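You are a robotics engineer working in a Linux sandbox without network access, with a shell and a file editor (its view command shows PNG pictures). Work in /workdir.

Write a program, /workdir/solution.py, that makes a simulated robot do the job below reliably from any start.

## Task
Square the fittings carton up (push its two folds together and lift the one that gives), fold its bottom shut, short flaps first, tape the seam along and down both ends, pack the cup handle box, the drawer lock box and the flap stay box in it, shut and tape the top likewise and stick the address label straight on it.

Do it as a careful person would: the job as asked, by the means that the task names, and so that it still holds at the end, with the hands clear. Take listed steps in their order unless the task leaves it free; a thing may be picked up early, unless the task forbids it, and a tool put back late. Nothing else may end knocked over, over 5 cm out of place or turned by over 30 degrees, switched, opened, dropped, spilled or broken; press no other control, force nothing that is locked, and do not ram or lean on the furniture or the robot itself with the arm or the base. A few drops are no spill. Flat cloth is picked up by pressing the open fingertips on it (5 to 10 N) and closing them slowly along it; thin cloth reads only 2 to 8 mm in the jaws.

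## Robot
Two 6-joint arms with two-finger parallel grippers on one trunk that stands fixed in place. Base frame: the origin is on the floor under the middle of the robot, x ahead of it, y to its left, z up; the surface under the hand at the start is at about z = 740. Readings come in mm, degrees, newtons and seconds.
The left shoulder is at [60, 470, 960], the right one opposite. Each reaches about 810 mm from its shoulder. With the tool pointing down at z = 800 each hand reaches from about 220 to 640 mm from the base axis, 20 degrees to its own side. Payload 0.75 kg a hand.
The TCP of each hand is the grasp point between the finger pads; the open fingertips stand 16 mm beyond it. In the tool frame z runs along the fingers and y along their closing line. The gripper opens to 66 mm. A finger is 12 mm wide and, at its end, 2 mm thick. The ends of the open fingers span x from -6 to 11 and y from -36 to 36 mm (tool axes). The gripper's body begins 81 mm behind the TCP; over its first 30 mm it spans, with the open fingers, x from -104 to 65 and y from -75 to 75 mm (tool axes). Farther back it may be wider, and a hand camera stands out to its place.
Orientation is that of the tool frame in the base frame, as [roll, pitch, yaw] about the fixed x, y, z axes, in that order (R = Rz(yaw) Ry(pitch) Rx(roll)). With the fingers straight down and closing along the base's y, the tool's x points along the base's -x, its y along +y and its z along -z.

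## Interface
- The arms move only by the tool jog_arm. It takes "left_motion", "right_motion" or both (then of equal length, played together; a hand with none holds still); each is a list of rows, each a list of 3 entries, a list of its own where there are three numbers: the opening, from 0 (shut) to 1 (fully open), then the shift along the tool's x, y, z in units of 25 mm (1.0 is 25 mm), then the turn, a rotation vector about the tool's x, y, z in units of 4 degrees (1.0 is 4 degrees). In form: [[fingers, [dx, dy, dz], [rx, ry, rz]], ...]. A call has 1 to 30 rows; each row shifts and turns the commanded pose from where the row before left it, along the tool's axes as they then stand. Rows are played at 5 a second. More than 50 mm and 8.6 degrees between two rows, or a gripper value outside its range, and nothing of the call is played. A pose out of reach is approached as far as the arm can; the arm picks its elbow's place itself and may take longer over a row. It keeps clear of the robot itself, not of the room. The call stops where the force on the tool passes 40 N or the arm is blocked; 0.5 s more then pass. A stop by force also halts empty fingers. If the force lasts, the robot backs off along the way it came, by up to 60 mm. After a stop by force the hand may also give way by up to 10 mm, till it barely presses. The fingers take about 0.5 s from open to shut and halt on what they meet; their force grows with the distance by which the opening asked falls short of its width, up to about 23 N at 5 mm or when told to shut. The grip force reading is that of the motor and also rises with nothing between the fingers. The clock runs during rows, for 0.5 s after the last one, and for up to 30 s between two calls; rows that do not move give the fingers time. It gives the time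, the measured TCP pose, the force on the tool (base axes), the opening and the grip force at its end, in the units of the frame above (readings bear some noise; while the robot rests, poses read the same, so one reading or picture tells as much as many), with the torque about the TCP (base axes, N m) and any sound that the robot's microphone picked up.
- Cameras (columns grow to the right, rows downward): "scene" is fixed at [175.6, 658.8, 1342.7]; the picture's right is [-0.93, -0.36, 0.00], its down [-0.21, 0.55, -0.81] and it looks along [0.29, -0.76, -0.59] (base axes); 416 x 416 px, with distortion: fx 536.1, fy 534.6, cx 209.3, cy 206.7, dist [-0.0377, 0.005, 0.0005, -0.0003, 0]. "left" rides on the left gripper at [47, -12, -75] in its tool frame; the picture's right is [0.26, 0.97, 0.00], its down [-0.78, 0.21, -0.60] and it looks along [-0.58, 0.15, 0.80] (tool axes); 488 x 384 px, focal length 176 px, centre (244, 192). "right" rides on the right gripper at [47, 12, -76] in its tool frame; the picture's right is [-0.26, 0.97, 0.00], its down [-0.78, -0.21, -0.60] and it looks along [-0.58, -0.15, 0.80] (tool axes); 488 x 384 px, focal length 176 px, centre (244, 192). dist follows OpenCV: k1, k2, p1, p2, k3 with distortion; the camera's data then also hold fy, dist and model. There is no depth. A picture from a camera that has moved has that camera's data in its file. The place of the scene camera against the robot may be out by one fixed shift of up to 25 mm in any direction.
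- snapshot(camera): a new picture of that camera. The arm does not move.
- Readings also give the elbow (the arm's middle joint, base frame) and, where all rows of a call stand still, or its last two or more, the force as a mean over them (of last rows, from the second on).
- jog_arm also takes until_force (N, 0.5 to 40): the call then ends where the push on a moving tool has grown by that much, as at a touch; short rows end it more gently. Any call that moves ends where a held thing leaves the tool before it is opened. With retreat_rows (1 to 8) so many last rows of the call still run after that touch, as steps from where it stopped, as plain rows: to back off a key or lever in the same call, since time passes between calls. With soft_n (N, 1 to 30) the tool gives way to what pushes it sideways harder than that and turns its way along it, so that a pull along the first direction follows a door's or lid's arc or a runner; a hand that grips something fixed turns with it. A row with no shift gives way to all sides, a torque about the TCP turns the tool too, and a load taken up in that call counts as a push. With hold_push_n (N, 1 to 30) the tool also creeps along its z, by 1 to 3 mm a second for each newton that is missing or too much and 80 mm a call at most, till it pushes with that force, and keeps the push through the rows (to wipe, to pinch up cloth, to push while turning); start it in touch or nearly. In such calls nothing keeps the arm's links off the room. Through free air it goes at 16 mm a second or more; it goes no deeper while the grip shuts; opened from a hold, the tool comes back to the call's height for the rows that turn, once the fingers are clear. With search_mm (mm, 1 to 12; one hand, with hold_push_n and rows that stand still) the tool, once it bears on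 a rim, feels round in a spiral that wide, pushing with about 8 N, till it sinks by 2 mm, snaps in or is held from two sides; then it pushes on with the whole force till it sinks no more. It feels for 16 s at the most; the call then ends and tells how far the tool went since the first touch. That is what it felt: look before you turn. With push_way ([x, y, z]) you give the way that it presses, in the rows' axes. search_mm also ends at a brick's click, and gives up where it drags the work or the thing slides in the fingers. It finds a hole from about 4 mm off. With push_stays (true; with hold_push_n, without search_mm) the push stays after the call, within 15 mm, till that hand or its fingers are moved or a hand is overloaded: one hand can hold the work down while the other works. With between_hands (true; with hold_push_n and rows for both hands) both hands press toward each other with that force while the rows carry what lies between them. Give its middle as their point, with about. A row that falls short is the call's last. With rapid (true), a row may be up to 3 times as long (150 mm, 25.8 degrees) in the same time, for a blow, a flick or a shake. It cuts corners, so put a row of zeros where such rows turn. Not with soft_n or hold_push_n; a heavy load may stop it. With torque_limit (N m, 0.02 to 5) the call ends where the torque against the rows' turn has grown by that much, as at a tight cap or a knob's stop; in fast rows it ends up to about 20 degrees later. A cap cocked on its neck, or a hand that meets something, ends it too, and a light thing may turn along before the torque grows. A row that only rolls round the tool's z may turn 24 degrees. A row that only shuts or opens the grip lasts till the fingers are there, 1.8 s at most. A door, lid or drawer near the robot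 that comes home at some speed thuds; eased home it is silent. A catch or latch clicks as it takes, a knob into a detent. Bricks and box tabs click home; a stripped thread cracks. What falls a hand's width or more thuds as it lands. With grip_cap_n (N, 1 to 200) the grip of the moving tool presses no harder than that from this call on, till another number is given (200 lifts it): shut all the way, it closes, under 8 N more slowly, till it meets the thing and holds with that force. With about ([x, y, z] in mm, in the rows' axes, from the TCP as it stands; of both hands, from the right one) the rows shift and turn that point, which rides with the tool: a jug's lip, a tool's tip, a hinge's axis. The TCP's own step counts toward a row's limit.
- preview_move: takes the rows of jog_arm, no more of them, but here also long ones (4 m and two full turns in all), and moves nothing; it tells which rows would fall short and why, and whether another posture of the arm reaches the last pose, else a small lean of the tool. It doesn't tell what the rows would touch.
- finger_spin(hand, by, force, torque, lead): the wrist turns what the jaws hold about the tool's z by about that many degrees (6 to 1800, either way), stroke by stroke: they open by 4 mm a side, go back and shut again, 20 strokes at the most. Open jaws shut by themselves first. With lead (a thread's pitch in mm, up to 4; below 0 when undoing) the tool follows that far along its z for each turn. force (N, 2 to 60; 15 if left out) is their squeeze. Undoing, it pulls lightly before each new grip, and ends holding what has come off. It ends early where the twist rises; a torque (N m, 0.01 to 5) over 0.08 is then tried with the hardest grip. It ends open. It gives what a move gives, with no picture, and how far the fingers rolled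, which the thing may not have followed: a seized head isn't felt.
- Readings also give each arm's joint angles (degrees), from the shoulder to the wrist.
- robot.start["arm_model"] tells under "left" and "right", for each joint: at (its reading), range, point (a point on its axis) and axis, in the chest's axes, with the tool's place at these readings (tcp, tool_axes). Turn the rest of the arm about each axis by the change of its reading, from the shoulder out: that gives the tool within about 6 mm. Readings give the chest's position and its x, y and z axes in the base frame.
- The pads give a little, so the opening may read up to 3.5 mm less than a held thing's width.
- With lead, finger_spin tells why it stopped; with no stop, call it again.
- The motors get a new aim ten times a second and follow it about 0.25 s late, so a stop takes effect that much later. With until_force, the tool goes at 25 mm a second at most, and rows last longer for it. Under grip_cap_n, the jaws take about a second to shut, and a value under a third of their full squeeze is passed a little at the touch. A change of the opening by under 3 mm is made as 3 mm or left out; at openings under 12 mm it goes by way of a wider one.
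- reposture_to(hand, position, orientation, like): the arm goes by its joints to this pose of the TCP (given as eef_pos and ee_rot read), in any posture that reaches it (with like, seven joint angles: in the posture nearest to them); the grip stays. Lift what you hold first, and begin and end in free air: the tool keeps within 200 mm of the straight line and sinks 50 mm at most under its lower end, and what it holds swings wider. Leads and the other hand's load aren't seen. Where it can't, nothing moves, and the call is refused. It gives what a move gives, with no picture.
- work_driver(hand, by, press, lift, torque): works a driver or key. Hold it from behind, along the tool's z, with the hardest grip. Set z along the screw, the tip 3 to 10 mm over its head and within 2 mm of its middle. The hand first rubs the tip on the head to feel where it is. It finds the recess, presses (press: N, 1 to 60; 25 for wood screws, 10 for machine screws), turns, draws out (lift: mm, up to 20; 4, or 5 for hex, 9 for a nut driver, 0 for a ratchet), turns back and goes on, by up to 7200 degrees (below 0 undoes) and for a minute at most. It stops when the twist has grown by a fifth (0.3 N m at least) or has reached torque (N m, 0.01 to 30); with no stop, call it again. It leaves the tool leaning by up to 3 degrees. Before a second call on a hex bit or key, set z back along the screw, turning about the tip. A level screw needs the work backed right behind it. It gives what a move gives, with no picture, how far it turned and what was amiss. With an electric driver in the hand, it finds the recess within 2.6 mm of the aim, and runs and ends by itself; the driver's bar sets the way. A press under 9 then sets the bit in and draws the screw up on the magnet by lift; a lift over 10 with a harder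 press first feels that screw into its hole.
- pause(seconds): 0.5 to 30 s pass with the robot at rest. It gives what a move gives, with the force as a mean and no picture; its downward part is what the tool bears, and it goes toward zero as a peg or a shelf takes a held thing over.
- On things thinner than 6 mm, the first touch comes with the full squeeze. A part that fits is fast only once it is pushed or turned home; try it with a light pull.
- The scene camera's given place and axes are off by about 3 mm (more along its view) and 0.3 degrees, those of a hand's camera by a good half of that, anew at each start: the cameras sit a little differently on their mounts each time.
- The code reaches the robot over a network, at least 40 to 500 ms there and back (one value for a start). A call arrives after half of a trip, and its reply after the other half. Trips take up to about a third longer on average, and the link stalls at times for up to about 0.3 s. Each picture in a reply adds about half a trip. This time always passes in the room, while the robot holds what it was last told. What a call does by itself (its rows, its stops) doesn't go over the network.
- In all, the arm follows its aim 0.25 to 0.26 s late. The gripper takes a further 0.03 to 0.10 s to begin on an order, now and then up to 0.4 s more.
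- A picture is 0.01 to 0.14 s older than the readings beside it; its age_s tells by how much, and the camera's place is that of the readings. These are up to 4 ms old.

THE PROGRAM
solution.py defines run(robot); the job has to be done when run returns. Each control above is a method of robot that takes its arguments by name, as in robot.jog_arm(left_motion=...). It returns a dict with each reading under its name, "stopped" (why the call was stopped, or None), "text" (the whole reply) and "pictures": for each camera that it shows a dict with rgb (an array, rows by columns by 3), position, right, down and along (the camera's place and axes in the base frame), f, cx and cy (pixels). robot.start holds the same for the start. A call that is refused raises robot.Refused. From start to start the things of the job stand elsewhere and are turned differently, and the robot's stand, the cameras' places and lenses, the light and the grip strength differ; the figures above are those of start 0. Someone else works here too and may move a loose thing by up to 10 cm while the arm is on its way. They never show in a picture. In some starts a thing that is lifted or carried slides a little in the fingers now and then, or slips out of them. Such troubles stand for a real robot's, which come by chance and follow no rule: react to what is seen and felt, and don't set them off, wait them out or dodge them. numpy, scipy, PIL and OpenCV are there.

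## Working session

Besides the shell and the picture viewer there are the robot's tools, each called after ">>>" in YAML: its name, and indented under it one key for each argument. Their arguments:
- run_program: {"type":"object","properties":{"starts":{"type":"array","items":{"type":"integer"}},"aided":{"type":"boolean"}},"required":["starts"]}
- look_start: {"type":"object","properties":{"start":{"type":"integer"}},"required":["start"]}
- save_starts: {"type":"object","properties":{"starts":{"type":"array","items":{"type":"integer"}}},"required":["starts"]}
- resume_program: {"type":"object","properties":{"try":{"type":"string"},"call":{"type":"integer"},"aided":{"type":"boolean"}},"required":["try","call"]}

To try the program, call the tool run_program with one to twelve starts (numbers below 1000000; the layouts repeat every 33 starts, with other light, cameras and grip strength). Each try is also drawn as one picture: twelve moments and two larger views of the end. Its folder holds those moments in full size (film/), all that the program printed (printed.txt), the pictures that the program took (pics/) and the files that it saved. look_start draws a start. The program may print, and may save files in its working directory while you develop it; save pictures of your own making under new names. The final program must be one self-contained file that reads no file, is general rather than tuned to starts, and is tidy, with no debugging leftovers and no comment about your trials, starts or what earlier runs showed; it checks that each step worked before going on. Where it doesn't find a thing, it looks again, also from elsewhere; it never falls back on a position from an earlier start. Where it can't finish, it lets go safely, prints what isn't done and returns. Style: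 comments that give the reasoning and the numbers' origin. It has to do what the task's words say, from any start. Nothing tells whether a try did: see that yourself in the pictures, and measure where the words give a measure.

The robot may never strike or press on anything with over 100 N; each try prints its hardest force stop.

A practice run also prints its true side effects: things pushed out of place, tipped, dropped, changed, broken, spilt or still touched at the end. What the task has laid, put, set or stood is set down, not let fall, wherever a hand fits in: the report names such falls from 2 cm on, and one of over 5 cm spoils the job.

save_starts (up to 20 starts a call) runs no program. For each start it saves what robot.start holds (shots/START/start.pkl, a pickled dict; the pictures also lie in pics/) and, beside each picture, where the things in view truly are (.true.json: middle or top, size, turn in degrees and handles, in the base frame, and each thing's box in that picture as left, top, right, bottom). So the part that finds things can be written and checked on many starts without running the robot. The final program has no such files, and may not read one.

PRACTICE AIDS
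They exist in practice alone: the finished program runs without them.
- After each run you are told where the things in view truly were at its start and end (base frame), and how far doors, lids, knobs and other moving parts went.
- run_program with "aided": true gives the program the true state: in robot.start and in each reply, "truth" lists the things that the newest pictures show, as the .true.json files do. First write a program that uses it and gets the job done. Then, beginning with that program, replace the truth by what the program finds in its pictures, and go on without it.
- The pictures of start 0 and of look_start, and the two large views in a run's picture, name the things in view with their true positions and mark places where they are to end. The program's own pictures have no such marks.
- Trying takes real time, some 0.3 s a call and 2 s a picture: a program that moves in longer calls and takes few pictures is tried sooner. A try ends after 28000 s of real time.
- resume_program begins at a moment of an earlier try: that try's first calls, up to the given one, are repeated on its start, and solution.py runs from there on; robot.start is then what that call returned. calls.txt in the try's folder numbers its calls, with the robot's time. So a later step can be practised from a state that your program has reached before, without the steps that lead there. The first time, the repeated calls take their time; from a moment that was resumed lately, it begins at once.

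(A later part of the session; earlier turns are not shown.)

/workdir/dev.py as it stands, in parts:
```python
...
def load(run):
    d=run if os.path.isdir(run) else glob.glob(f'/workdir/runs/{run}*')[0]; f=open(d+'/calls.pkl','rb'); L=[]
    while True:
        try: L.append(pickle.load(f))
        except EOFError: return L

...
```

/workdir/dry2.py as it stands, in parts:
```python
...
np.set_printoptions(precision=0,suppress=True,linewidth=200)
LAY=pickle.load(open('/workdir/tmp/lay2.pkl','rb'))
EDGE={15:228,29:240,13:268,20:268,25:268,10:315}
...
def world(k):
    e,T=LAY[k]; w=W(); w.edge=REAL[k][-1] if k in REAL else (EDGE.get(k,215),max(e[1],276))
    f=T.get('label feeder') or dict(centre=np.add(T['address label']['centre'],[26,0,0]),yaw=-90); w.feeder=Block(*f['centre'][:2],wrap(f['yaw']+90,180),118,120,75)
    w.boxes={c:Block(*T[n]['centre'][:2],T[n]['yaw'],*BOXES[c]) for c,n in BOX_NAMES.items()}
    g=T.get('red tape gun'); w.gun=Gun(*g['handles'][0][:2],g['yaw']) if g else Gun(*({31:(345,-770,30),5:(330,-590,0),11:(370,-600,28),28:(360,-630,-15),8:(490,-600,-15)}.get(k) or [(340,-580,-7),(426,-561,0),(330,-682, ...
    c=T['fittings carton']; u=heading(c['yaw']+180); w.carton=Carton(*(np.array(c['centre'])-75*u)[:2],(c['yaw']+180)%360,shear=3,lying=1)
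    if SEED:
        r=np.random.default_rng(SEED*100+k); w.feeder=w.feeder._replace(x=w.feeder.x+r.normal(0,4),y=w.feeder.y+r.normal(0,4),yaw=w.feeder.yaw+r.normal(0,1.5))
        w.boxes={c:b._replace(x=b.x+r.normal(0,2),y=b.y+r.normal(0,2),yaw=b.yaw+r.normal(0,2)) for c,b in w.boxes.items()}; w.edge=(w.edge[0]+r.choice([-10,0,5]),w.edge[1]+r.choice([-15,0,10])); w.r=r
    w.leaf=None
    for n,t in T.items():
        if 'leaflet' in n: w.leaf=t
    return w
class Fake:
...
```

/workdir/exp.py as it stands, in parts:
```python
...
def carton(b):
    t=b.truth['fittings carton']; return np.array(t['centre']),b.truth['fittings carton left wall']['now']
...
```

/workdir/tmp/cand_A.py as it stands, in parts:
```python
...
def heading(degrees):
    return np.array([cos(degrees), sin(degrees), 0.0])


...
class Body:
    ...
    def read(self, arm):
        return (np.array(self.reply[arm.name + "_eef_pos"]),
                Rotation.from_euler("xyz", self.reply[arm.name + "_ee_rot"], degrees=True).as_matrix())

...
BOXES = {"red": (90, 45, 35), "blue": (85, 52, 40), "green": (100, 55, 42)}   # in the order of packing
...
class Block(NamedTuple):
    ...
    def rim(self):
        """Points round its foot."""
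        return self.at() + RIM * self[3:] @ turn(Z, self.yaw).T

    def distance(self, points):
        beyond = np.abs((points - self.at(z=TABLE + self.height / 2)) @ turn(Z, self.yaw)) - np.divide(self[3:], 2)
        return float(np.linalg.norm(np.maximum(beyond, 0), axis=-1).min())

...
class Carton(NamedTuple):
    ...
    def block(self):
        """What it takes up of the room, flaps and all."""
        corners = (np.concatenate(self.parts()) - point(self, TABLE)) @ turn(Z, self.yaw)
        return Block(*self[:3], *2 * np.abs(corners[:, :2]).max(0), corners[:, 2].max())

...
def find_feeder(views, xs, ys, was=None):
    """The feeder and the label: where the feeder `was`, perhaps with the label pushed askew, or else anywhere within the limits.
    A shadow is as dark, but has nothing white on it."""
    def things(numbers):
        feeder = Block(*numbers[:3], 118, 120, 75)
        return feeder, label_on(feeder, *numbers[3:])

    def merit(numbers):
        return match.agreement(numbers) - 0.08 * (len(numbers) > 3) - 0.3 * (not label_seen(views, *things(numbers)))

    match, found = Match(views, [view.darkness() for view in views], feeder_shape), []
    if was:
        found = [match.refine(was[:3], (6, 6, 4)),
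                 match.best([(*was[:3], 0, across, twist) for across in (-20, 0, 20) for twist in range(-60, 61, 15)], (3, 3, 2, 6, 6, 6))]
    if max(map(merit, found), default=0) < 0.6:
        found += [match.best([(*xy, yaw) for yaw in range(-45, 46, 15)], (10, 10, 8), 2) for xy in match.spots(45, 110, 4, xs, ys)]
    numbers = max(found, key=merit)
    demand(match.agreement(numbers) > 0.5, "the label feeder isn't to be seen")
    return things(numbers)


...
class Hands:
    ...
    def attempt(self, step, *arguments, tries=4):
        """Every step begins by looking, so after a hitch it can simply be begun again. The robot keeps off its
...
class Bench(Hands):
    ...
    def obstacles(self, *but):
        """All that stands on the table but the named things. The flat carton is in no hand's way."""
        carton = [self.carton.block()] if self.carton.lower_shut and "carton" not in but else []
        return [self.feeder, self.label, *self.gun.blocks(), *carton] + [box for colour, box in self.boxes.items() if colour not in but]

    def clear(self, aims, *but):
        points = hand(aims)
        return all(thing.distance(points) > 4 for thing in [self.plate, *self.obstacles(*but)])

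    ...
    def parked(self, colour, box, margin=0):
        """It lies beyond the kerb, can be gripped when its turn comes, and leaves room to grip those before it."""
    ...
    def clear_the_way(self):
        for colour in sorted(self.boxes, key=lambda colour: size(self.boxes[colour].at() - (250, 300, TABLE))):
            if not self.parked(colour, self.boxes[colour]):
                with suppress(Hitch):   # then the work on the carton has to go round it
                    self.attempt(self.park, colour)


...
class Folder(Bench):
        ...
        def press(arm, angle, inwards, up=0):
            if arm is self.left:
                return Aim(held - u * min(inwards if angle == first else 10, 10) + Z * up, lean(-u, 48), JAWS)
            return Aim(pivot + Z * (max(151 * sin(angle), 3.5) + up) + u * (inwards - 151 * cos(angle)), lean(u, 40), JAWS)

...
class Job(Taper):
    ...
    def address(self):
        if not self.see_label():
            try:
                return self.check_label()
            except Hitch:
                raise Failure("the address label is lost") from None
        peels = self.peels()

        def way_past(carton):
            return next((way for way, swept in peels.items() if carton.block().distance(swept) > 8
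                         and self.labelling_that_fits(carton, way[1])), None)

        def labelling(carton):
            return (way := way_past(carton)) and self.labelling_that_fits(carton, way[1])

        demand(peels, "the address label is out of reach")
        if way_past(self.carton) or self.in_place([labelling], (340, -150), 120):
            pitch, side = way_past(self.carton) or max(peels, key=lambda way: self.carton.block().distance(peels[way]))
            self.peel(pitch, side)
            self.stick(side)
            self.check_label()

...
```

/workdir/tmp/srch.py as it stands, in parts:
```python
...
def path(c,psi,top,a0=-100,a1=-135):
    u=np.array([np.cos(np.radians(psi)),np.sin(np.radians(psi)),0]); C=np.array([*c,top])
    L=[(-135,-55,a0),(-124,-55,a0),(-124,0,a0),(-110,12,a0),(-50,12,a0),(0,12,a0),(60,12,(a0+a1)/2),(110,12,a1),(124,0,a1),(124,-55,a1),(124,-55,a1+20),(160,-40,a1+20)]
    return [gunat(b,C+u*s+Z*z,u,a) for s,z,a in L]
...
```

```bash
cd /workdir && ls runs/118_start208/pics | sed -n 1,60p | tr '\n' ' '; cat mont.py | head -30
```

```text
000_left.json 000_left.png 000_right.json 000_right.png 000_scene.json 000_scene.png 001_left.json 001_left.png 002_right.json 002_right.png 004_left.json 004_left.png 005_right.json 005_right.png 008_left.json 008_left.png 009_right.json 009_right.png 011_left.json 011_left.png 012_right.json 012_right.png 015_left.json 015_left.png 016_right.json 016_right.png 018_left.json 018_left.png 019_right.json 019_right.png 021_left.json 021_left.png 022_right.json 022_right.png 026_left.json 026_left.png 030_left.json 030_left.png 042_left.json 042_left.png 044_left.json 044_left.png 048_left.json 048_left.png 066_left.json 066_left.png 077_left.json 077_left.png 089_left.json 089_left.png 1003_left.json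 1003_left.png 1004_right.json 1004_right.png 1007_left.json 1007_left.png 1011_left.json 1011_left.png 1013_left.json 1013_left.png import sys,cv2,numpy as np
# usage: mont.py out scale cols files...
out,sc,cols=sys.argv[1],float(sys.argv[2]),int(sys.argv[3]); fs=sys.argv[4:]
ims=[]
for f in fs:
    a=cv2.imread(f); a=cv2.resize(a,None,fx=sc,fy=sc,interpolation=cv2.INTER_CUBIC if sc>1 else cv2.INTER_AREA)
    cv2.putText(a,f.split('/')[-1][:-4],(4,14),0,0.5,(0,255,255),1); ims.append(a)
H=max(a.shape[0] for a in ims); W=max(a.shape[1] for a in ims)
rows=(len(ims)+cols-1)//cols
M=np.zeros((rows*H,cols*W,3),np.uint8)
for i,a in enumerate(ims): M[i//cols*H:i//cols*H+a.shape[0],i%cols*W:i%cols*W+a.shape[1]]=a
cv2.imwrite(out,M)
```

```bash
cd /workdir && cat > tmp/ends.py <<'EOF'
"""last hand-camera picture of the carton in each try of a run -> tmp/a.png"""
import sys,glob,cv2,numpy as np,os
ims=[]
for d in sorted(glob.glob(f'runs/{sys.argv[1]}_start*')):
    fs=sorted(glob.glob(d+'/film/*'))
    a=cv2.imread(d+'/film.png')[600:1000,120:520]
    f=[x for x in fs if x.endswith('.png')]
    b=cv2.imread(f[int(sys.argv[2]) if len(sys.argv)>2 else -1]); b=cv2.resize(b,(400,400))
    cv2.putText(b,d.split('_')[-1],(4,18),0,0.6,(0,255,255),2); ims.append(b)
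print(f)
while len(ims)%4: ims.append(0*ims[0])
cv2.imwrite('tmp/a.png',np.vstack([np.hstack(ims[i:i+4]) for i in range(0,len(ims),4)]))
EOF
python3 tmp/ends.py 118; cat tmp/tp3.py
```

```text
['runs/118_start250/film/00_0s.png', 'runs/118_start250/film/01_50s.png', 'runs/118_start250/film/02_82s.png', 'runs/118_start250/film/03_122s.png', 'runs/118_start250/film/04_176s.png', 'runs/118_start250/film/05_254s.png', 'runs/118_start250/film/06_319s.png', 'runs/118_start250/film/07_450s.png', 'runs/118_start250/film/08_618s.png', 'runs/118_start250/film/09_810s.png', 'runs/118_start250/film/10_898s.png', 'runs/118_start250/film/11_1037s.png']
import sys,re; sys.path.insert(0,'/workdir/tmp')
from off import *
# tp3.py run... : both legs and the seam after each tape step, one strip a line (each half from the camera on its side)
ims=[]
for r in sys.argv[1:]:
  for d in sorted(glob.glob(f'/workdir/runs/{r}*')):
    run=d.split('/')[-1]; st=re.findall(r'== CP (\d+) .*\n((?:(?!==).*\n)*)(?:== STEP (\w+))?',open(d+'/log.txt').read())
    for cp,txt,step in st:
        if 'tape_seen' not in txt: continue
        cp=int(cp); job,V=views(run,cp); vs=[V[n] for n in sorted(V) if n>cp][:2]; c=find_carton(vs,*job.guesses); parts=[]
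        for side in (-1,1):
            v=max(vs,key=lambda v:(v.p-c.top)@c.u*side); s=np.arange(0,215,1.)+(side<0)*-215; b=np.arange(-40,40,1.)
            along=np.clip(s,-113,113); down=np.abs(s-along); g=c.top+along[None,:,None]*c.u-down[None,:,None]*Z+b[:,None,None]*c.n
            im=cv2.remap(v.rgb,v.pixels(g).astype(np.float32),None,cv2.INTER_CUBIC).astype(np.float32)
            w=(down>0); im[:,w]*=min(2.2,im[:,~w].mean()/max(np.percentile(im[:,w].mean(2),70),20)); parts.append(np.clip(im,0,255).astype(np.uint8))
        im=np.hstack(parts); im[::6,[102,328]]=255; im[:4,[52,378]]=255; im[:, :2]=255; im[-1]=0
        cv2.putText(im,f'{run[:3]}{run[-3:]} {cp} {np.round(tape_seen(vs,c),1)}',(110,11),0,.4,(255,255,255),1); ims.append(im)
mont(ims,'a',3)
```

```bash
cd /workdir && cat > tmp/ends.py <<'EOF'
"""the last pair of hand pictures of the carton in each try of a run -> tmp/a.png"""
import sys,glob,cv2,numpy as np,os,json
ims=[]
for d in sorted(glob.glob(f'runs/{sys.argv[1]}_start*')):
    n=lambda f:int(os.path.basename(f).split('_')[0])
    L=max(glob.glob(d+'/pics/*_left.png'),key=n); R=min(glob.glob(d+'/pics/*_right.png'),key=lambda f:abs(n(f)-n(L)))
    pair=[]
    for f in (L,R):
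        a=cv2.imread(f); hsv=cv2.cvtColor(cv2.GaussianBlur(a,(0,0),2),cv2.COLOR_BGR2HSV)
        j=json.load(open(f[:-3]+'json')); p=np.array([375,-110,815])-j['position']; z=p@j['along']
        cx=int(np.clip(j['cx']+j['f']*(p@j['right'])/z,120,368)); cy=int(np.clip(j['cy']+j['f']*(p@j['down'])/z,100,284))
        pair.append(cv2.resize(a[cy-100:cy+100,cx-120:cx+120],None,fx=1.35,fy=1.35,interpolation=cv2.INTER_CUBIC))
    b=np.hstack(pair); cv2.putText(b,d.split('_')[-1],(4,18),0,0.6,(0,255,255),2); ims.append(b)
while len(ims)%2: ims.append(0*ims[0])
cv2.imwrite('tmp/a.png',np.vstack([np.hstack(ims[i:i+2]) for i in range(0,len(ims),2)]))
EOF
python3 tmp/ends.py 118
```

```text
(no output)
```

View /workdir/tmp/a.png

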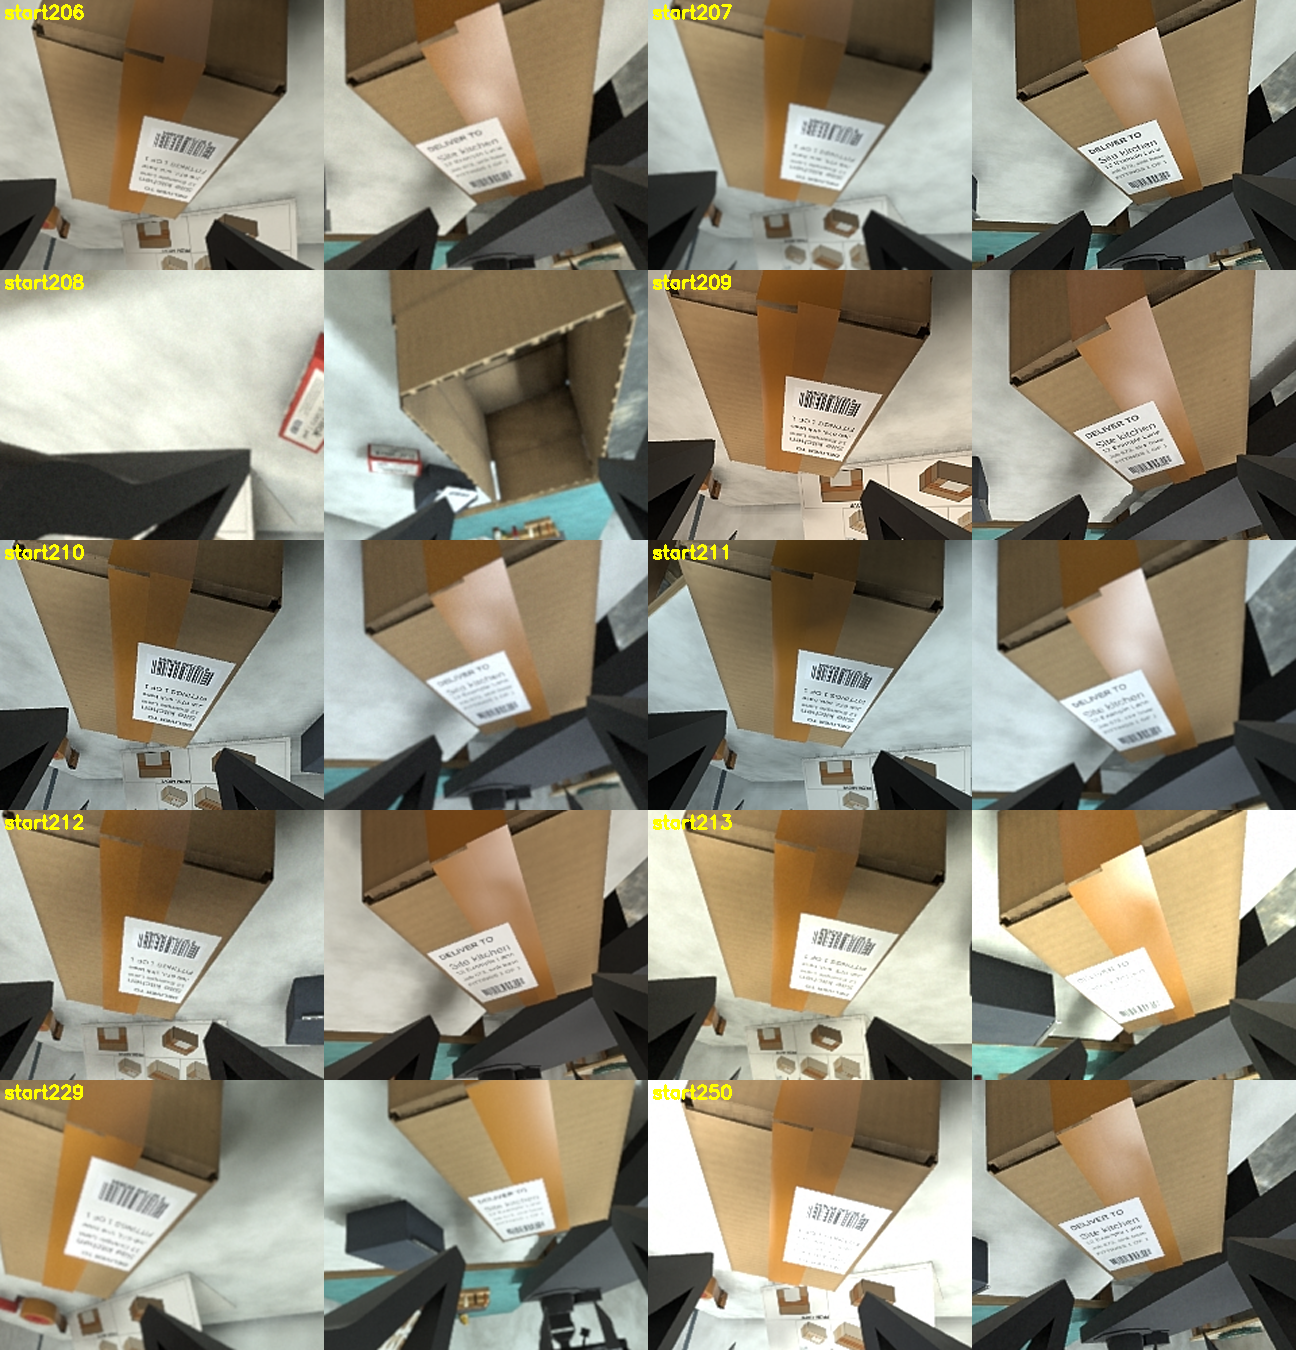

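```bash
cd /workdir
python3 - <<'EOF'
s=open('dry2.py').read()
s=s.replace("dict(centre=np.add(T['address label']['centre'],[26,0,0]),yaw=-90)","dict(centre=np.add(T['address label']['centre'],26*heading(T['address label']['yaw']+90)),yaw=T['address label']['yaw'])")
open('dry2.py','w').write(s)
import pickle,numpy as np
L=pickle.load(open('tmp/lay2.pkl','rb'))
for k in range(33):
    e,T=L[k]; l=T.get('leaflet'); a=T['address label']
    print(k,'feeder' if 'label feeder' in T else '-',np.round(a['centre'][:2]),round(a['yaw']),l and (np.round(l['centre']),round(l['yaw']),l.get('size')))
EOF
cat > tmp/mcpark.py <<'EOF'
"""python3 -m tmp.mcpark seed0 seed1 [layouts]: one box is shoved before it is parked"""
import sys; A=[int(a) for a in sys.argv[1:]]; sys.argv=['x']
import dry2, core, numpy as np, time, io, contextlib
from core import *
def wd(s): pass
Job.withdraw=wd
n=bad=0
for seed in range(A[0],A[1]):
  for k in A[2:] or range(33):
    dry2.SEED=10+seed; dry2.WORLD=w=dry2.world(k); r=w.r; dry2.NOTES.clear()
    J=dry2.J=Job(dry2.Fake()); J.attempt(J.survey)
    c=list(BOXES)[r.integers(3)]; blk=J.boxes[c]
    for _ in range(200):
        d=heading(r.uniform(0,360))*r.uniform(70,100); b=blk._replace(x=blk.x+d[0],y=blk.y+d[1],yaw=blk.yaw+r.normal(0,5))
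        if b.x>J.near_edge+25 and b.y<J.left_edge-25 and all(t.distance(b.rim())>3 for t in J.obstacles(c)+[J.carton.block()]): break
    else: continue
    J.boxes[c]=b; t=time.time(); out=io.StringIO()
    with contextlib.redirect_stdout(out): J.clear_the_way()
    n+=1; left=[c for c in J.boxes if not J.parked(c,J.boxes[c])]
    if left or dry2.NOTES:
        bad+=bool(left); print(seed,k,c,np.round(b[:3]),'feeder',np.round(J.feeder[:3]),'left',left,set(out.getvalue().splitlines()),[x[1] for x in dry2.NOTES],f'{time.time()-t:.0f}s',flush=True)
print(bad,'of',n)
EOF
(timeout 560 python3 -m tmp.mcpark 0 3 > tmp/mc0.txt 2>&1 & timeout 560 python3 -m tmp.mcpark 3 6 > tmp/mc1.txt 2>&1; wait); cat tmp/mc0.txt tmp/mc1.txt | cut -c1-330
```

```text
0 feeder [555.  90.] -90 None
1 feeder [531. 227.] -99 (array([726., -93., 873.]), -89, [420.0, 193.0, 265.0])
2 feeder [506. 119.] -126 (array([ 621., -274.,  873.]), -93, [420.0, 193.0, 265.0])
3 feeder [500. 106.] -82 (array([ 753., -315.,  873.]), -92, [420.0, 193.0, 265.0])
4 - [555. 140.] -90 None
5 feeder [450.  22.] -95 (array([ 689., -204.,  873.]), -91, [420.0, 193.0, 265.0])
6 feeder [586. 271.] -91 None
7 feeder [505.  90.] -90 None
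8 feeder [549. 184.] -91 None
9 feeder [569. 120.] -75 None
10 - [632. 284.] -55 None
11 feeder [543. 199.] -86 (array([ 704., -101.,  873.]), -98, [420.0, 193.0, 265.0])
12 feeder [638.  91.] -114 None
13 feeder [605. 190.] -90 None
14 feeder [622.  61.] -98 (array([ 777., -344.,  873.]), -98, [420.0, 193.0, 265.0])
15 feeder [447.  97.] -98 None
16 feeder [599.  84.] -76 None
17 feeder [465.  73.] -77 None
18 - [538. 107.] -87 None
19 - [539. 165.] -118 (array([ 727., -219.,  873.]), -86, [420.0, 193.0, 265.0])
20 feeder [508.  92.] -87 None
21 feeder [515.  50.] -87 None
22 feeder [460.  52.] -91 None
23 feeder [466. 106.] -79 None
24 feeder [508. 144.] -95 (array([ 635., -175.,  873.]), -88, [420.0, 193.0, 265.0])
25 feeder [698. 192.] -90 None
26 feeder [473. 221.] -110 (array([ 709., -117.,  873.]), -83, [420.0, 193.0, 265.0])
27 feeder [505. 140.] -90 (array([ 739., -230.,  873.]), -90, [420.0, 193.0, 265.0])
28 feeder [465. 164.] -92 None
29 feeder [623. 165.] -72 None
30 feeder [505. 140.] -90 None
31 feeder [488.  47.] -64 None
32 feeder [512. 178.] -61 None
0 4 blue [344. 262. 186.] feeder [581. 140.   0.] left ['blue'] set() [] 1s
1 4 red [626.  31.  -7.] feeder [577. 141.   0.] left ['red'] {"park: the flap stay box can't be got at"} [] 10s
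1 17 red [329. -66. -11.] feeder [491.  72.  11.] left ['green'] set() [] 0s
1 29 blue [ 437.   44. -115.] feeder [655. 166.  18.] left ['green'] set() [] 0s
2 17 red [488. -51. -12.] feeder [490.  82.  12.] left [] set() ['   !! park: left room @-1 q[ 35.  29.  97.  -6.  89. 172.] [335. 305. 840.]'] 1s
4 of 99
3 4 red [613.   9. -22.] feeder [585. 143.  -0.] left ['red'] {"park: the flap stay box can't be got at"} [] 13s
3 14 green [364. 217. 164.] feeder [648.  53.  -5.] left ['green'] set() [] 1s
3 15 red [ 366. -174. -166.] feeder [481. 106.  -7.] left ['red'] {'park: there is no room for the flap stay box'} [] 2s
4 5 green [328. 237.  37.] feeder [471.  14.  -9.] left ['green'] set() [] 1s
4 19 red [ 613.   -8. -174.] feeder [558. 154. -28.] left ['red'] {"park: the flap stay box can't be got at"} [] 13s
5 8 blue [373.  58. 122.] feeder [579. 184.   1.] left ['green'] set() [] 0s
5 18 red [ 558.  -16. -146.] feeder [557. 105.   3.] left ['red'] {"park: the flap stay box can't be got at"} [] 8s
5 20 blue [ 320. -156.  -16.] feeder [529.  95.   4.] left [] set() ['   !! park: left room @0 q[67. 49. 27. -0. 84.  0.] [ 302. -113.  980.]'] 1s
7 of 99
```

```bash
cd /workdir && cat src/5_carton.py
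```

```text
TOUCH = 746.0   # leaning fingertips touch the table at this height
TAPING_PLACE = (355, -132), 140   # in the middle of the places where the wrists have room for the whole strip


def route(script, arm):
    return [aim for plan, _ in script for aim in plan.get(arm, ())]


def shifted(script, by):
    return [({arm: [aim.moved(by.get(arm, 0)) for aim in aims] for arm, aims in plan.items()}, mm) for plan, mm in script]


class Folder(Bench):
    """Moving and folding the carton. A script is a list of (plan, mm a row): its first plan leads through
    free air to just short of the carton. Scripts depend on the carton's place alone, so they also serve to
    find a place where the hands can do them."""

    guesses = ()      # the states that the carton may be in, if it has been touched since it was last seen
    creased = False   # whether the upper short flaps have been creased
    holder = None     # the hand that must hold its short flap down
    alarms = 0
    shifts = 0        # how often it has been moved for the step in hand
    cramped = False   # whether there is room for that step only with the margins cut

    def see(self, behind=()):
        """Looks at the carton from both ends."""
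        for _ in range(2 * bool(self.guesses)):
            block = self.guesses[0].block()
            target, way = block.at(z=TABLE + max(block.height - 70, 0)), np.clip(wrap(block.yaw - 100, 180) + 100, 70, 135)
            self.views = self.look({arm: self.vantage(arm, target, way + 90 + 90 * arm.side, 40) for arm in self.arms})
            self.carton = find_carton(self.views, *self.guesses, behind=behind)
            if size(self.carton.middle[:2] - block[:2]) < 45:
                break
            self.guesses = tuple(guess.put(self.carton, self.carton.yaw) for guess in self.guesses)   # it is seen badly from here
        self.guesses = ()
        return self.carton

    def fits(self, script, *arms):
        return script and all(self.clear(aims, "carton") and reachable(arm, aims, 1.5 if self.cramped else 4)
                              for arm in arms or self.arms if (aims := route(script, arm)))

    def room(self, carton):
        return min(map(carton.block().apart, self.obstacles("carton")))

    def suits(self, carton, *scripts):
        """It stands with its middle well on the table but short of the leaflet at the back, touches nothing,
        and the hands can do these scripts."""
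        inside, apart = (55, 4) if self.cramped else (65 if carton.lying else 80, 8)
        return (self.near_edge + inside < carton.x < max(self.near_edge + 140, 410) and self.room(carton) > apart
                and all(self.fits(script(carton)) for script in scripts))

    def place_for(self, scripts, xy, yaw):
        """The place nearest to xy that suits, if possible with 8 mm to spare, which is how well the carton can be set down.
        The scripts after the first only save moving it again: they are given up if there is no room for all."""
        @cache
        def suits(dx, dy, by):
            return self.suits(self.carton.put(np.add(xy, (dx, dy)), yaw + by), *scripts)

        places = sorted(product(range(-64, 121, 8), range(-200, 161, 8), (0, 8, -8)), key=lambda place: size(np.multiply(place, (1, 1, 8))))
        for spare, (dx, dy, by) in product((8, 0), places):
            if all(suits(dx + a * spare, dy + b * spare, by) for a, b in ((0, 0), (1, 0), (-1, 0), (0, 1), (0, -1))):
                return self.carton.put(np.add(xy, (dx, dy)), yaw + by)
        return self.place_for(scripts[:-1], xy, yaw) if scripts[1:] else None

    def stage(self, goal):
        """The goal, or a corner on the way to it if the straight way passes too close to something."""
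        def narrowest(by):
            return min(15, *(self.room(a.towards(b, share)) for a, b in ((self.carton, by), (by, goal)) for share in (0.2, 0.4, 0.6, 0.8)))

        corners = (goal.put(xy, yaw) for xy in ((goal.x, self.carton.y), (self.carton.x, goal.y)) for yaw in (self.carton.yaw, goal.yaw))
        return max([goal, *filter(self.suits, corners)], key=lambda by: narrowest(by) + 4 * (by is goal))

    def in_place(self, scripts, xy, yaw, within=12):
        """Whether the carton lies well for these scripts. If not, it is moved towards a place where it does."""
        carton, shut = self.carton, bool(self.carton.long_left + self.carton.long_right > 20)
        shifts, self.shifts = self.shifts, 0
        for self.cramped in (False, True):
            if abs(wrap(carton.yaw - yaw)) < within and self.suits(carton, *scripts):
                return True
            if goal := self.place_for(scripts + [lambda there: self.sliding(there, there)] * shut, xy, carton.yaw + wrap(yaw - carton.yaw)):
                break
        demand(goal, "there is no room to work on the carton")
        if size(np.subtract(goal, carton)[:3] * (1, 1, 2)) < 4 * shifts:   # it comes no nearer than this
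            return True
        self.shifts, goal = shifts + 1, self.stage(goal) if shifts < 3 else goal
        if carton.shear < 60:
            self.drag_carton(goal)
        elif carton.lying:
            self.carry(goal)
        elif shut:
            self.slide(goal)
        else:
            self.work(self.towing(carton, goal), goal)
        return False

    def begin(self, script, *outcomes):
        """Goes to the beginning of a script and makes sure that the carton is still there."""
        plan = script[0][0]
        self.rest(*(arm for arm in self.arms if arm not in plan))
        self.guesses = (self.carton,)
        self.body.enter({arm: route(script, arm) for arm in plan})
        self.approach(plan)
        self.check_carton(self.pictures(*plan))
        self.guesses = *outcomes, self.carton

    def check_carton(self, views, behind=()):
        there = still_there(views, self.carton, [*behind, self.feeder.corners(), self.label.corners()], self.alarms)
        self.alarms = 0 if there else self.alarms + 1
        demand(there, "the carton has been moved")

    def perform(self, script, **options):
        for plan, mm in script:
            self.move(plan, mm, 5, **options)

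    def work(self, script, *outcomes):
        self.begin(script, *outcomes)
        self.perform(script[1:])

    # ---- moving it

    def drag_carton(self, goal):
        """The flat carton is drawn by its top. Two hands turn it by 50 degrees at a time;
        if the left one can't reach, the right one fetches it."""
        carton, by = self.carton, np.clip(goal.yaw - self.carton.yaw, -50, 50)
        top, goal = TABLE + 10, goal._replace(yaw=carton.yaw + by)
        middles = {share: carton.towards(goal, share).middle for share in np.linspace(0, 1, 5)}
        routes = {arm: self.pressing(arm, [middle + 100 * arm.side * heading(90 + by * (share - 0.5)) for share, middle in middles.items()],
                                     top, tilts=(30, 45, 55, 15)) for arm in self.arms}
        if not all(routes.values()):
            routes, goal = {self.right: self.pressing(self.right, middles.values(), top)}, goal._replace(yaw=carton.yaw)
            demand(routes[self.right], "the carton is out of reach")
        self.begin([({arm: [aims[0].moved(Z * 90)] for arm, aims in routes.items()}, 35)], goal)
        self.drag(routes, 5)

    def sliding(self, carton, goal):
        """With its long flaps folded it has no handle: the fingers stand astride two opposite corners,
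        half way up the walls, or near their top where the arms' plate is in the way."""
        def corner(arm, share, out=0, up=0):
            there, (tilt, camera_up) = carton.towards(goal, share), leans[arm]
            reach = (there.u * LONG + diagonal * SHORT * heading(there.yaw - there.shear)) * arm.side / 2
            return Aim(there.middle + reach + unit(reach) * (out - 11) + Z * (up + height), lean(-unit(reach), tilt, camera_up), 30)

        for height, diagonal in product((-10, 35), (1, -1)):
            options = {arm: product((40, 25, 55), (False, True)) for arm in self.arms}
            leans = {arm: next(options[arm]) for arm in self.arms}
            while all(leans.values()):
                script = [(self.both(corner, (0, 22, 130), (0, 22)), 30), (self.both(corner, (0,)), 8),
                          (self.both(corner, *zip(np.linspace(0, 1, 7)[1:])), 12), (self.both(corner, (1, 22)), 12),
                          (self.both(corner, (1, 22, 130)), 35)]
                unfit = [arm for arm in self.arms if not self.fits(script, arm)]
                if not unfit:
                    return script
                leans.update({arm: next(options[arm], None) for arm in unfit})
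        return None

    def slide(self, goal):
        """In one go, or else to a stage from which the hands can take it on by its other corners."""
        stages = [self.carton.towards(goal._replace(x=goal.x + out / share), share) for out in (0, 15, 30) for share in (1, 0.6, 0.3, 0.05)]
        scripts = [(stage, script) for stage in stages if self.suits(stage) and (script := self.sliding(self.carton, stage))]
        demand(scripts, "the carton's corners are out of reach")
        stage, script = next(((stage, script) for stage, script in scripts if self.sliding(stage, goal)), scripts[0])
        self.work(script, stage)

    def towing(self, carton, goal):
        """The right hand pinches the near long flap and bends it out a little. The crease then bears the far
        wall, which would else drag on the table and shear the open tube."""
        def pinch(share, up, gap, bent=0):
            there = carton.towards(goal, share)
            R = turn(there.u, -bent * (not carton.lower_shut))
            return Aim(there.top - there.n * 77 + R @ Z * (42 + up), R @ lean(there.u, tilt), gap)

        for tilt in (0, 15, 30):
            script = [({self.right: [pinch(*station) for station in stations]}, mm) for stations, mm in (
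                ([(0, 75, 40), (0, 45, 40)], 35), ([(0, 0, 40)], 15), ([(0, 0, 0)] * 3, 15),
                ([(share, 0.5, 0, 8) for share in np.linspace(0, 1, 7)], 15), ([(1, 0, 0), *[(1, 0, 33)] * 3], 15), ([(1, 70, 33)], 30))]
            if self.fits(script):
                break
        return script

    def carrying(self, carton, goal, rolls, lifts, hold):
        """The open fingertips of both hands clamp the short walls, `hold` off their middle, and carry the carton
        or roll it about the line between them, just clear of the table. The hands come in `lifts` off the level;
        from about 15 degrees on they hold far less well."""
        corners = np.concatenate(carton.parts()) - carton.middle - hold
        end = goal.middle + turn(Z, goal.yaw - carton.yaw) @ turn(carton.u, rolls[1] - rolls[0]) @ hold

        def clamp(arm, share, up, apart, force=0):
            roll, lift = (a + (b - a) * share for a, b in (rolls, lifts))
            u, lowest = carton.towards(goal, share).u, (corners @ turn(carton.u, roll - rolls[0])[2]).min()
            p = point((carton.middle + hold) * (1 - share) + end * share, TABLE - lowest + up)
            return Aim(p + u * arm.side * apart, turn(u, roll) @ lean(-u * arm.side, 90 - lift), JAWS, -u * arm.side * force)

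        return [(self.both(clamp, (0, 80, 150), (0, 0, 135)), 35),
                (self.both(clamp, (0, 0, 116), (0, 0, 112, 15)), 8),
                (self.both(clamp, *((share, 12, 112, 15) for share in np.linspace(0, 1, 7))), 12),
                (self.both(clamp, (1, 0, 112, 15)), 6),
                (self.both(clamp, (1, 0, 112), (1, 0, 140)), 10),
                (self.both(clamp, (1, 110, 170)), 35)]

    def carry(self, goal):
        """The lying tube is clamped wherever on its walls the hands can get at it. If they can't,
        the right one's open fingertips push it to the left, which also straightens it."""
        carton, roll = self.carton, 90 if self.carton.lower_shut else -90
        for self.cramped, lift, off in product((False, True), (0, 12, -12), (0, 18, -18, 34, -34)):
            if self.fits(script := self.carrying(carton, goal, (roll, roll), (lift, lift), 25 * Z + off * carton.n)):
                return self.work(script, goal)
        pushing = [Aim(point(carton.middle - Y * out, z), lean(Y, 50), JAWS) for out, z in ((170, 920), (155, 790), (70, 790), (110, 790))]
        self.work([({self.right: pushing[:2]}, 35), ({self.right: pushing[2:]}, 10), ({self.right: pushing[:1]}, 35)],
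                  carton._replace(y=carton.y + 45))

    def rolled(self, carton):
        """A quarter turn: the tube onto its top flaps, and once its bottom is taped, back and over onto that."""
        if carton.lying:
            return carton._replace(lying=0, shear=90, yaw=90)
        return Carton(carton.x, carton.y, 90, lying=1, lower_shut=1)

    def rolling(self, carton, goal=None):
        """Fingertips spread along the 150 mm of the walls hold the open tube square; across them, it would fold up.
        When it lies it is held high, for the fingers' rail then stands on end."""
        hold = carton.lying * (25 * Z + 20 * carton.lower_shut * carton.n)
        first = -90 if carton.lying and not carton.lower_shut else 90
        return self.room(self.rolled(carton)) > 4 and self.carrying(carton, goal or self.rolled(carton), (first, 0), (0, 12), hold)

    def roll(self):
        if self.in_place([self.rolling], (320, -165), 90):
            carton, rolled = self.carton, self.rolled(self.carton)
            # As it is stood up, it is also taken as far as can be towards the middle, where the flaps are folded.
            # For most of the way it takes up as much room as when it lies, and 20 mm more while its far end rises.
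            goals = [rolled.put((max(315, self.near_edge + 92), y), 90) for y in np.arange(-40, carton.y, -20) if carton.lying]
            goal = next((goal for goal in goals if self.suits(goal) and self.room(carton.towards(goal, 0.8)) > 20
                         and self.fits(self.rolling(carton, goal))), rolled)
            self.work(self.rolling(carton, goal), goal)

    # ---- squaring it

    def squaring(self, carton):
        """The left fingertips hold one fold on the table, the right ones push against the other and lift it.
        The creases spring back by 45 degrees, so the walls are bent on to their stop at 135: the hands keep
        squeezing the two folds together while the carton rocks up on the fold between them."""
        u, first = carton.u, max(carton.shear - 5, 0)
        held = point(carton, TOUCH + 1.5) + u * (112 + 75 * cos(carton.shear))
        pivot = point(held - u * 222, 744)

        def press(arm, angle, inwards, up=0):
            if arm is self.left:
                return Aim(held - u * min(inwards if angle == first else 10, 10) + Z * up, lean(-u, 48), JAWS)
            return Aim(pivot + Z * (max(151 * sin(angle), 3.5) + up) + u * (inwards - 151 * cos(angle)), lean(u, 40), JAWS)

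        def squeeze(arm, angle, rocked, lift, inwards=3, up=0):
            wall, foot = Z * sin(angle - rocked) - u * cos(angle - rocked), pivot - 12 * u - Z
            folds = foot + 222 * (u * cos(rocked) + Z * sin(rocked)) + 7 * wall, foot + 150 * wall
            along = unit(folds[1] - folds[0]) * inwards
            if arm is self.left:
                R = lean(-u, 90 - lift)
                return Aim(folds[0] + along + 6 * R[:, 0] + Z * up, R, JAWS)
            return Aim(folds[1] - along + Z * up / 3, lean(u, 40 + 0.7 * rocked), JAWS)

        lifting = ((10, 20), (20, 20), (30, 20), (40, 15), (50, 5), (70, 0), (85, 0), (97, 0))   # slowly at first: it takes time to give
        return [(self.both(press, (first, -14, 120), (first, -14, 25)), 35),
                (self.both(press, (first, -14)), 8),
                (self.both(press, (first, 10)), 5),
                *((self.both(press, *stations), mm) for part, mm in ((lifting[:3], 4), (lifting[3:], 8))
                  if (stations := [station for station in part if station[0] > first])),
                (self.both(squeeze, (104, 6, 33), (112, 12, 22), (122, 17, 12), (132, 21, 6), (137, 22, 5, 8)), 7),
                (self.both(squeeze, (125, 15, 14), (112, 7, 28), (100, 1, 38), (90, 0, 40, 0), (84, 0, 40, -10)), 7),
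                (self.both(squeeze, (84, 0, 40, -55, 150)), 35)]

    def square(self):
        def opened(carton, shear=83, slid=55):   # it slides to the right as it is rocked
            return carton.put(point(carton, 0) + carton.u * (75 * (cos(carton.shear) - cos(shear)) - slid), carton.yaw)._replace(shear=shear)

        if self.in_place([self.squaring, lambda there: self.rolling(opened(there))], (335, -225), 90, within=6):
            script = self.squaring(self.carton)
            self.begin(script, opened(self.carton), opened(self.carton, 35, 12))
            if self.carton.shear < 15:
                # The folds are only 7 mm thick, so the fingertips feel for the table.
                # Then they keep just off it: leaning as they do, they would dig in.
                self.bear({arm: aims[0] for arm, aims in script[1][0].items()}, 3)
                script = shifted(script, {arm: Z * (self.body.pose(arm)[0][2] - TOUCH) for arm in self.arms})
                self.approach({arm: [aims[0].moved(Z * 8), aims[0].moved(Z)] for arm, aims in script[1][0].items()}, mm=5)
            self.perform(script[2:] if self.carton.shear < 15 else script[1:])

    def truing(self, carton):
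        """Fingers astride the two sharp corners of the standing tube push these together, 12 degrees past square."""
        def corner(arm, off, out=0, up=0):
            diagonal = carton.u * (LONG + SHORT * sin(off)) + carton.n * SHORT * cos(off) * (1 if carton.shear < 90 else -1)
            way = unit(diagonal) * arm.side
            return Aim(carton.middle + way * (size(diagonal) / 2 - 10 + out) + Z * (28 + up), lean(-way, 62), 30)

        off = abs(carton.shear - 90)
        return [(self.both(corner, (off, 50, 90), (off, 35)), 35),
                (self.both(corner, (off,), (-12,), (0, 10)), 6),
                (self.both(corner, (0, 35), (0, 60, 100)), 30)]

    def true_up(self):
        if self.in_place([self.truing], (345, -150), 120 if self.carton.shear < 90 else 60):
            self.work(self.truing(self.carton), self.carton._replace(shear=90))

    # ---- folding the flaps

    def folding_short(self, carton):
        """Each hand's inner finger folds a short flap in. A flap springs back to about half the angle that it was
        bent to, so the jaws then straddle the wall and pinch the flap against it: from 165 degrees it ends level."""
        def straddle(arm, out, up, gap=56, tilt=0, push=np.zeros(2)):
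            way = carton.u * arm.side
            R = turn(np.cross(Z, way), tilt)
            return Aim(carton.middle + way * out + Z * (HINGE_SHORT + up) + R @ way * gap / 2, R @ lean(carton.n, 0), gap,
                       -way * push[0] - Z * push[1])

        def fold(arm, angle):
            far, face = 50 - angle / 8, np.array([cos(angle), sin(angle)])
            return straddle(arm, *(111 - far * sin(angle), far * cos(angle)) + 4 * face, 56, 18 - angle / 7, 3 * face)

        return [(self.both(straddle, (160, 110, 56, 18), (140, 55, 56, 18)), 35),
                (self.both(straddle, (121, 50, 56, 18)), 10),
                (self.both(fold, *zip(range(15, 91, 15))), 10),
                (self.both(straddle, (71, -10), (71, -33)), 8),
                (self.both(straddle, (86, -33, 30), *[(99, -33, 14)] * 3), 4),
                (self.both(straddle, (71, -33), (71, -33), (71, 37), (100, 110, 56, 20)), 10)]

    def fold_short_flaps(self):
        if self.in_place([self.folding_short], (325, -60), 90):
            script = self.folding_short(self.carton)
            self.begin(script, self.carton._replace(short=88))
            self.perform(script[1:-1])
            # A box in its way keeps a flap from being creased far enough: then the jaws stay wider.
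            widest = max(self.arms, key=self.body.gap)
            self.holder = widest if self.body.gap(widest) > 18 else None
            self.perform(script[-1:])
            self.creased = True

    def folding_long(self, carton):
        """Both long flaps at once, so that the pushes cancel: they take 7 N each, and the carton weighs about 1 N.
        But a short flap that stands over 8 degrees high jams them. Then one hand holds that flap level, and the
        carton with it, while the other folds a long flap over it and holds that for the second one."""
        holder, other = self.holder, self.arms[self.holder is self.left]

        def on_flap(arm, angle, force, far, off=4):
            out = carton.n * arm.side
            way, face = Z * cos(angle) - out * sin(angle), out * cos(angle) + Z * sin(angle)
            return Aim(carton.middle + Z * HINGE_LONG + out * 77 + way * far + face * (off + angle / 30), lean(-Y * arm.side, 45), 0, -face * force)

        def fold(arms, *stations):
            return {arm: [on_flap(arm, *station) for station in stations] for arm in arms}

        def folding(*arms):
            return [(fold(arms, (angle, 7.5 * min(angle / 12, 1), 64 - angle / 10)), 6) for angle in (0, 10, 18, 27, 38, 50, 63, 77, 90)]

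        def hold(*stations):
            return {holder: [Aim(carton.middle + (80 * carton.u + 25 * carton.n) * holder.side + Z * (HINGE_SHORT + 2 + up),
                                 lean(-carton.u * holder.side, 25), 0, -force * Z) for up, force in stations]}

        ready = (0, 0, 125, 30), (0, 0, 62, 30)
        leaving = fold(self.arms, (90, 5, 55), (75, 4, 55), (60, 2, 55), (40, 0, 55, 8), (30, 0, 70, 40)), 10
        if not holder:
            return [(fold(self.arms, *ready), 35), *folding(*self.arms), leaving]
        return [(hold((110, 0), (45, 0)) | fold([other], *ready), 35), (hold((15, 0), (0, 18)), 6),
                *folding(other), (fold([other], (90, 18, 55)), 6),
                (hold((0, 0), (110, 0)), 20), (fold([holder], *ready), 35), *folding(holder), leaving]

    def fold_long_flaps(self):
        """The carton is first turned to where it will be taped, for with these flaps folded it is harder to move."""
        if max(self.carton.long_left, self.carton.long_right) > 20:   # one has been creased, so the pushes wouldn't cancel
            self.holder = self.right if self.carton.long_left < 20 else self.left
        if self.in_place([self.folding_long, self.taping], *TAPING_PLACE):
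            script, n, extra, lower = self.folding_long(self.carton), self.carton.n, 0.0, dict.fromkeys(self.arms, 0.0)
            self.begin(script, self.carton._replace(long_left=47, long_right=47))
            for plan, mm in script[1:]:
                self.move({arm: [aim._replace(push=aim.push - n * extra * (arm is self.left) * (aim.push @ n < -1)).moved(-Z * lower[arm])
                                 for aim in aims] for arm, aims in plan.items()}, mm)
                for arm in plan:   # friction in the shoulder may keep the fingertips over a steep flap's edge
                    steep = abs(arm.aim.push[2]) <= abs(arm.aim.push @ n)
                    lower[arm] = steep * max(0.3 * lower[arm] + 0.7 * self.body.lag(arm)[2], 0)
                # The left arm is pushed across its first joint, which is soft: it adds 0.14 N for each mm that it trails.
                extra += 0.14 * self.body.lag(self.left) @ n * (self.left.aim.push @ n < -1)
                self.creased = abs(self.body.force(self.right) @ n) < 18
                demand(self.creased, "the long flaps jam on the short ones")
```

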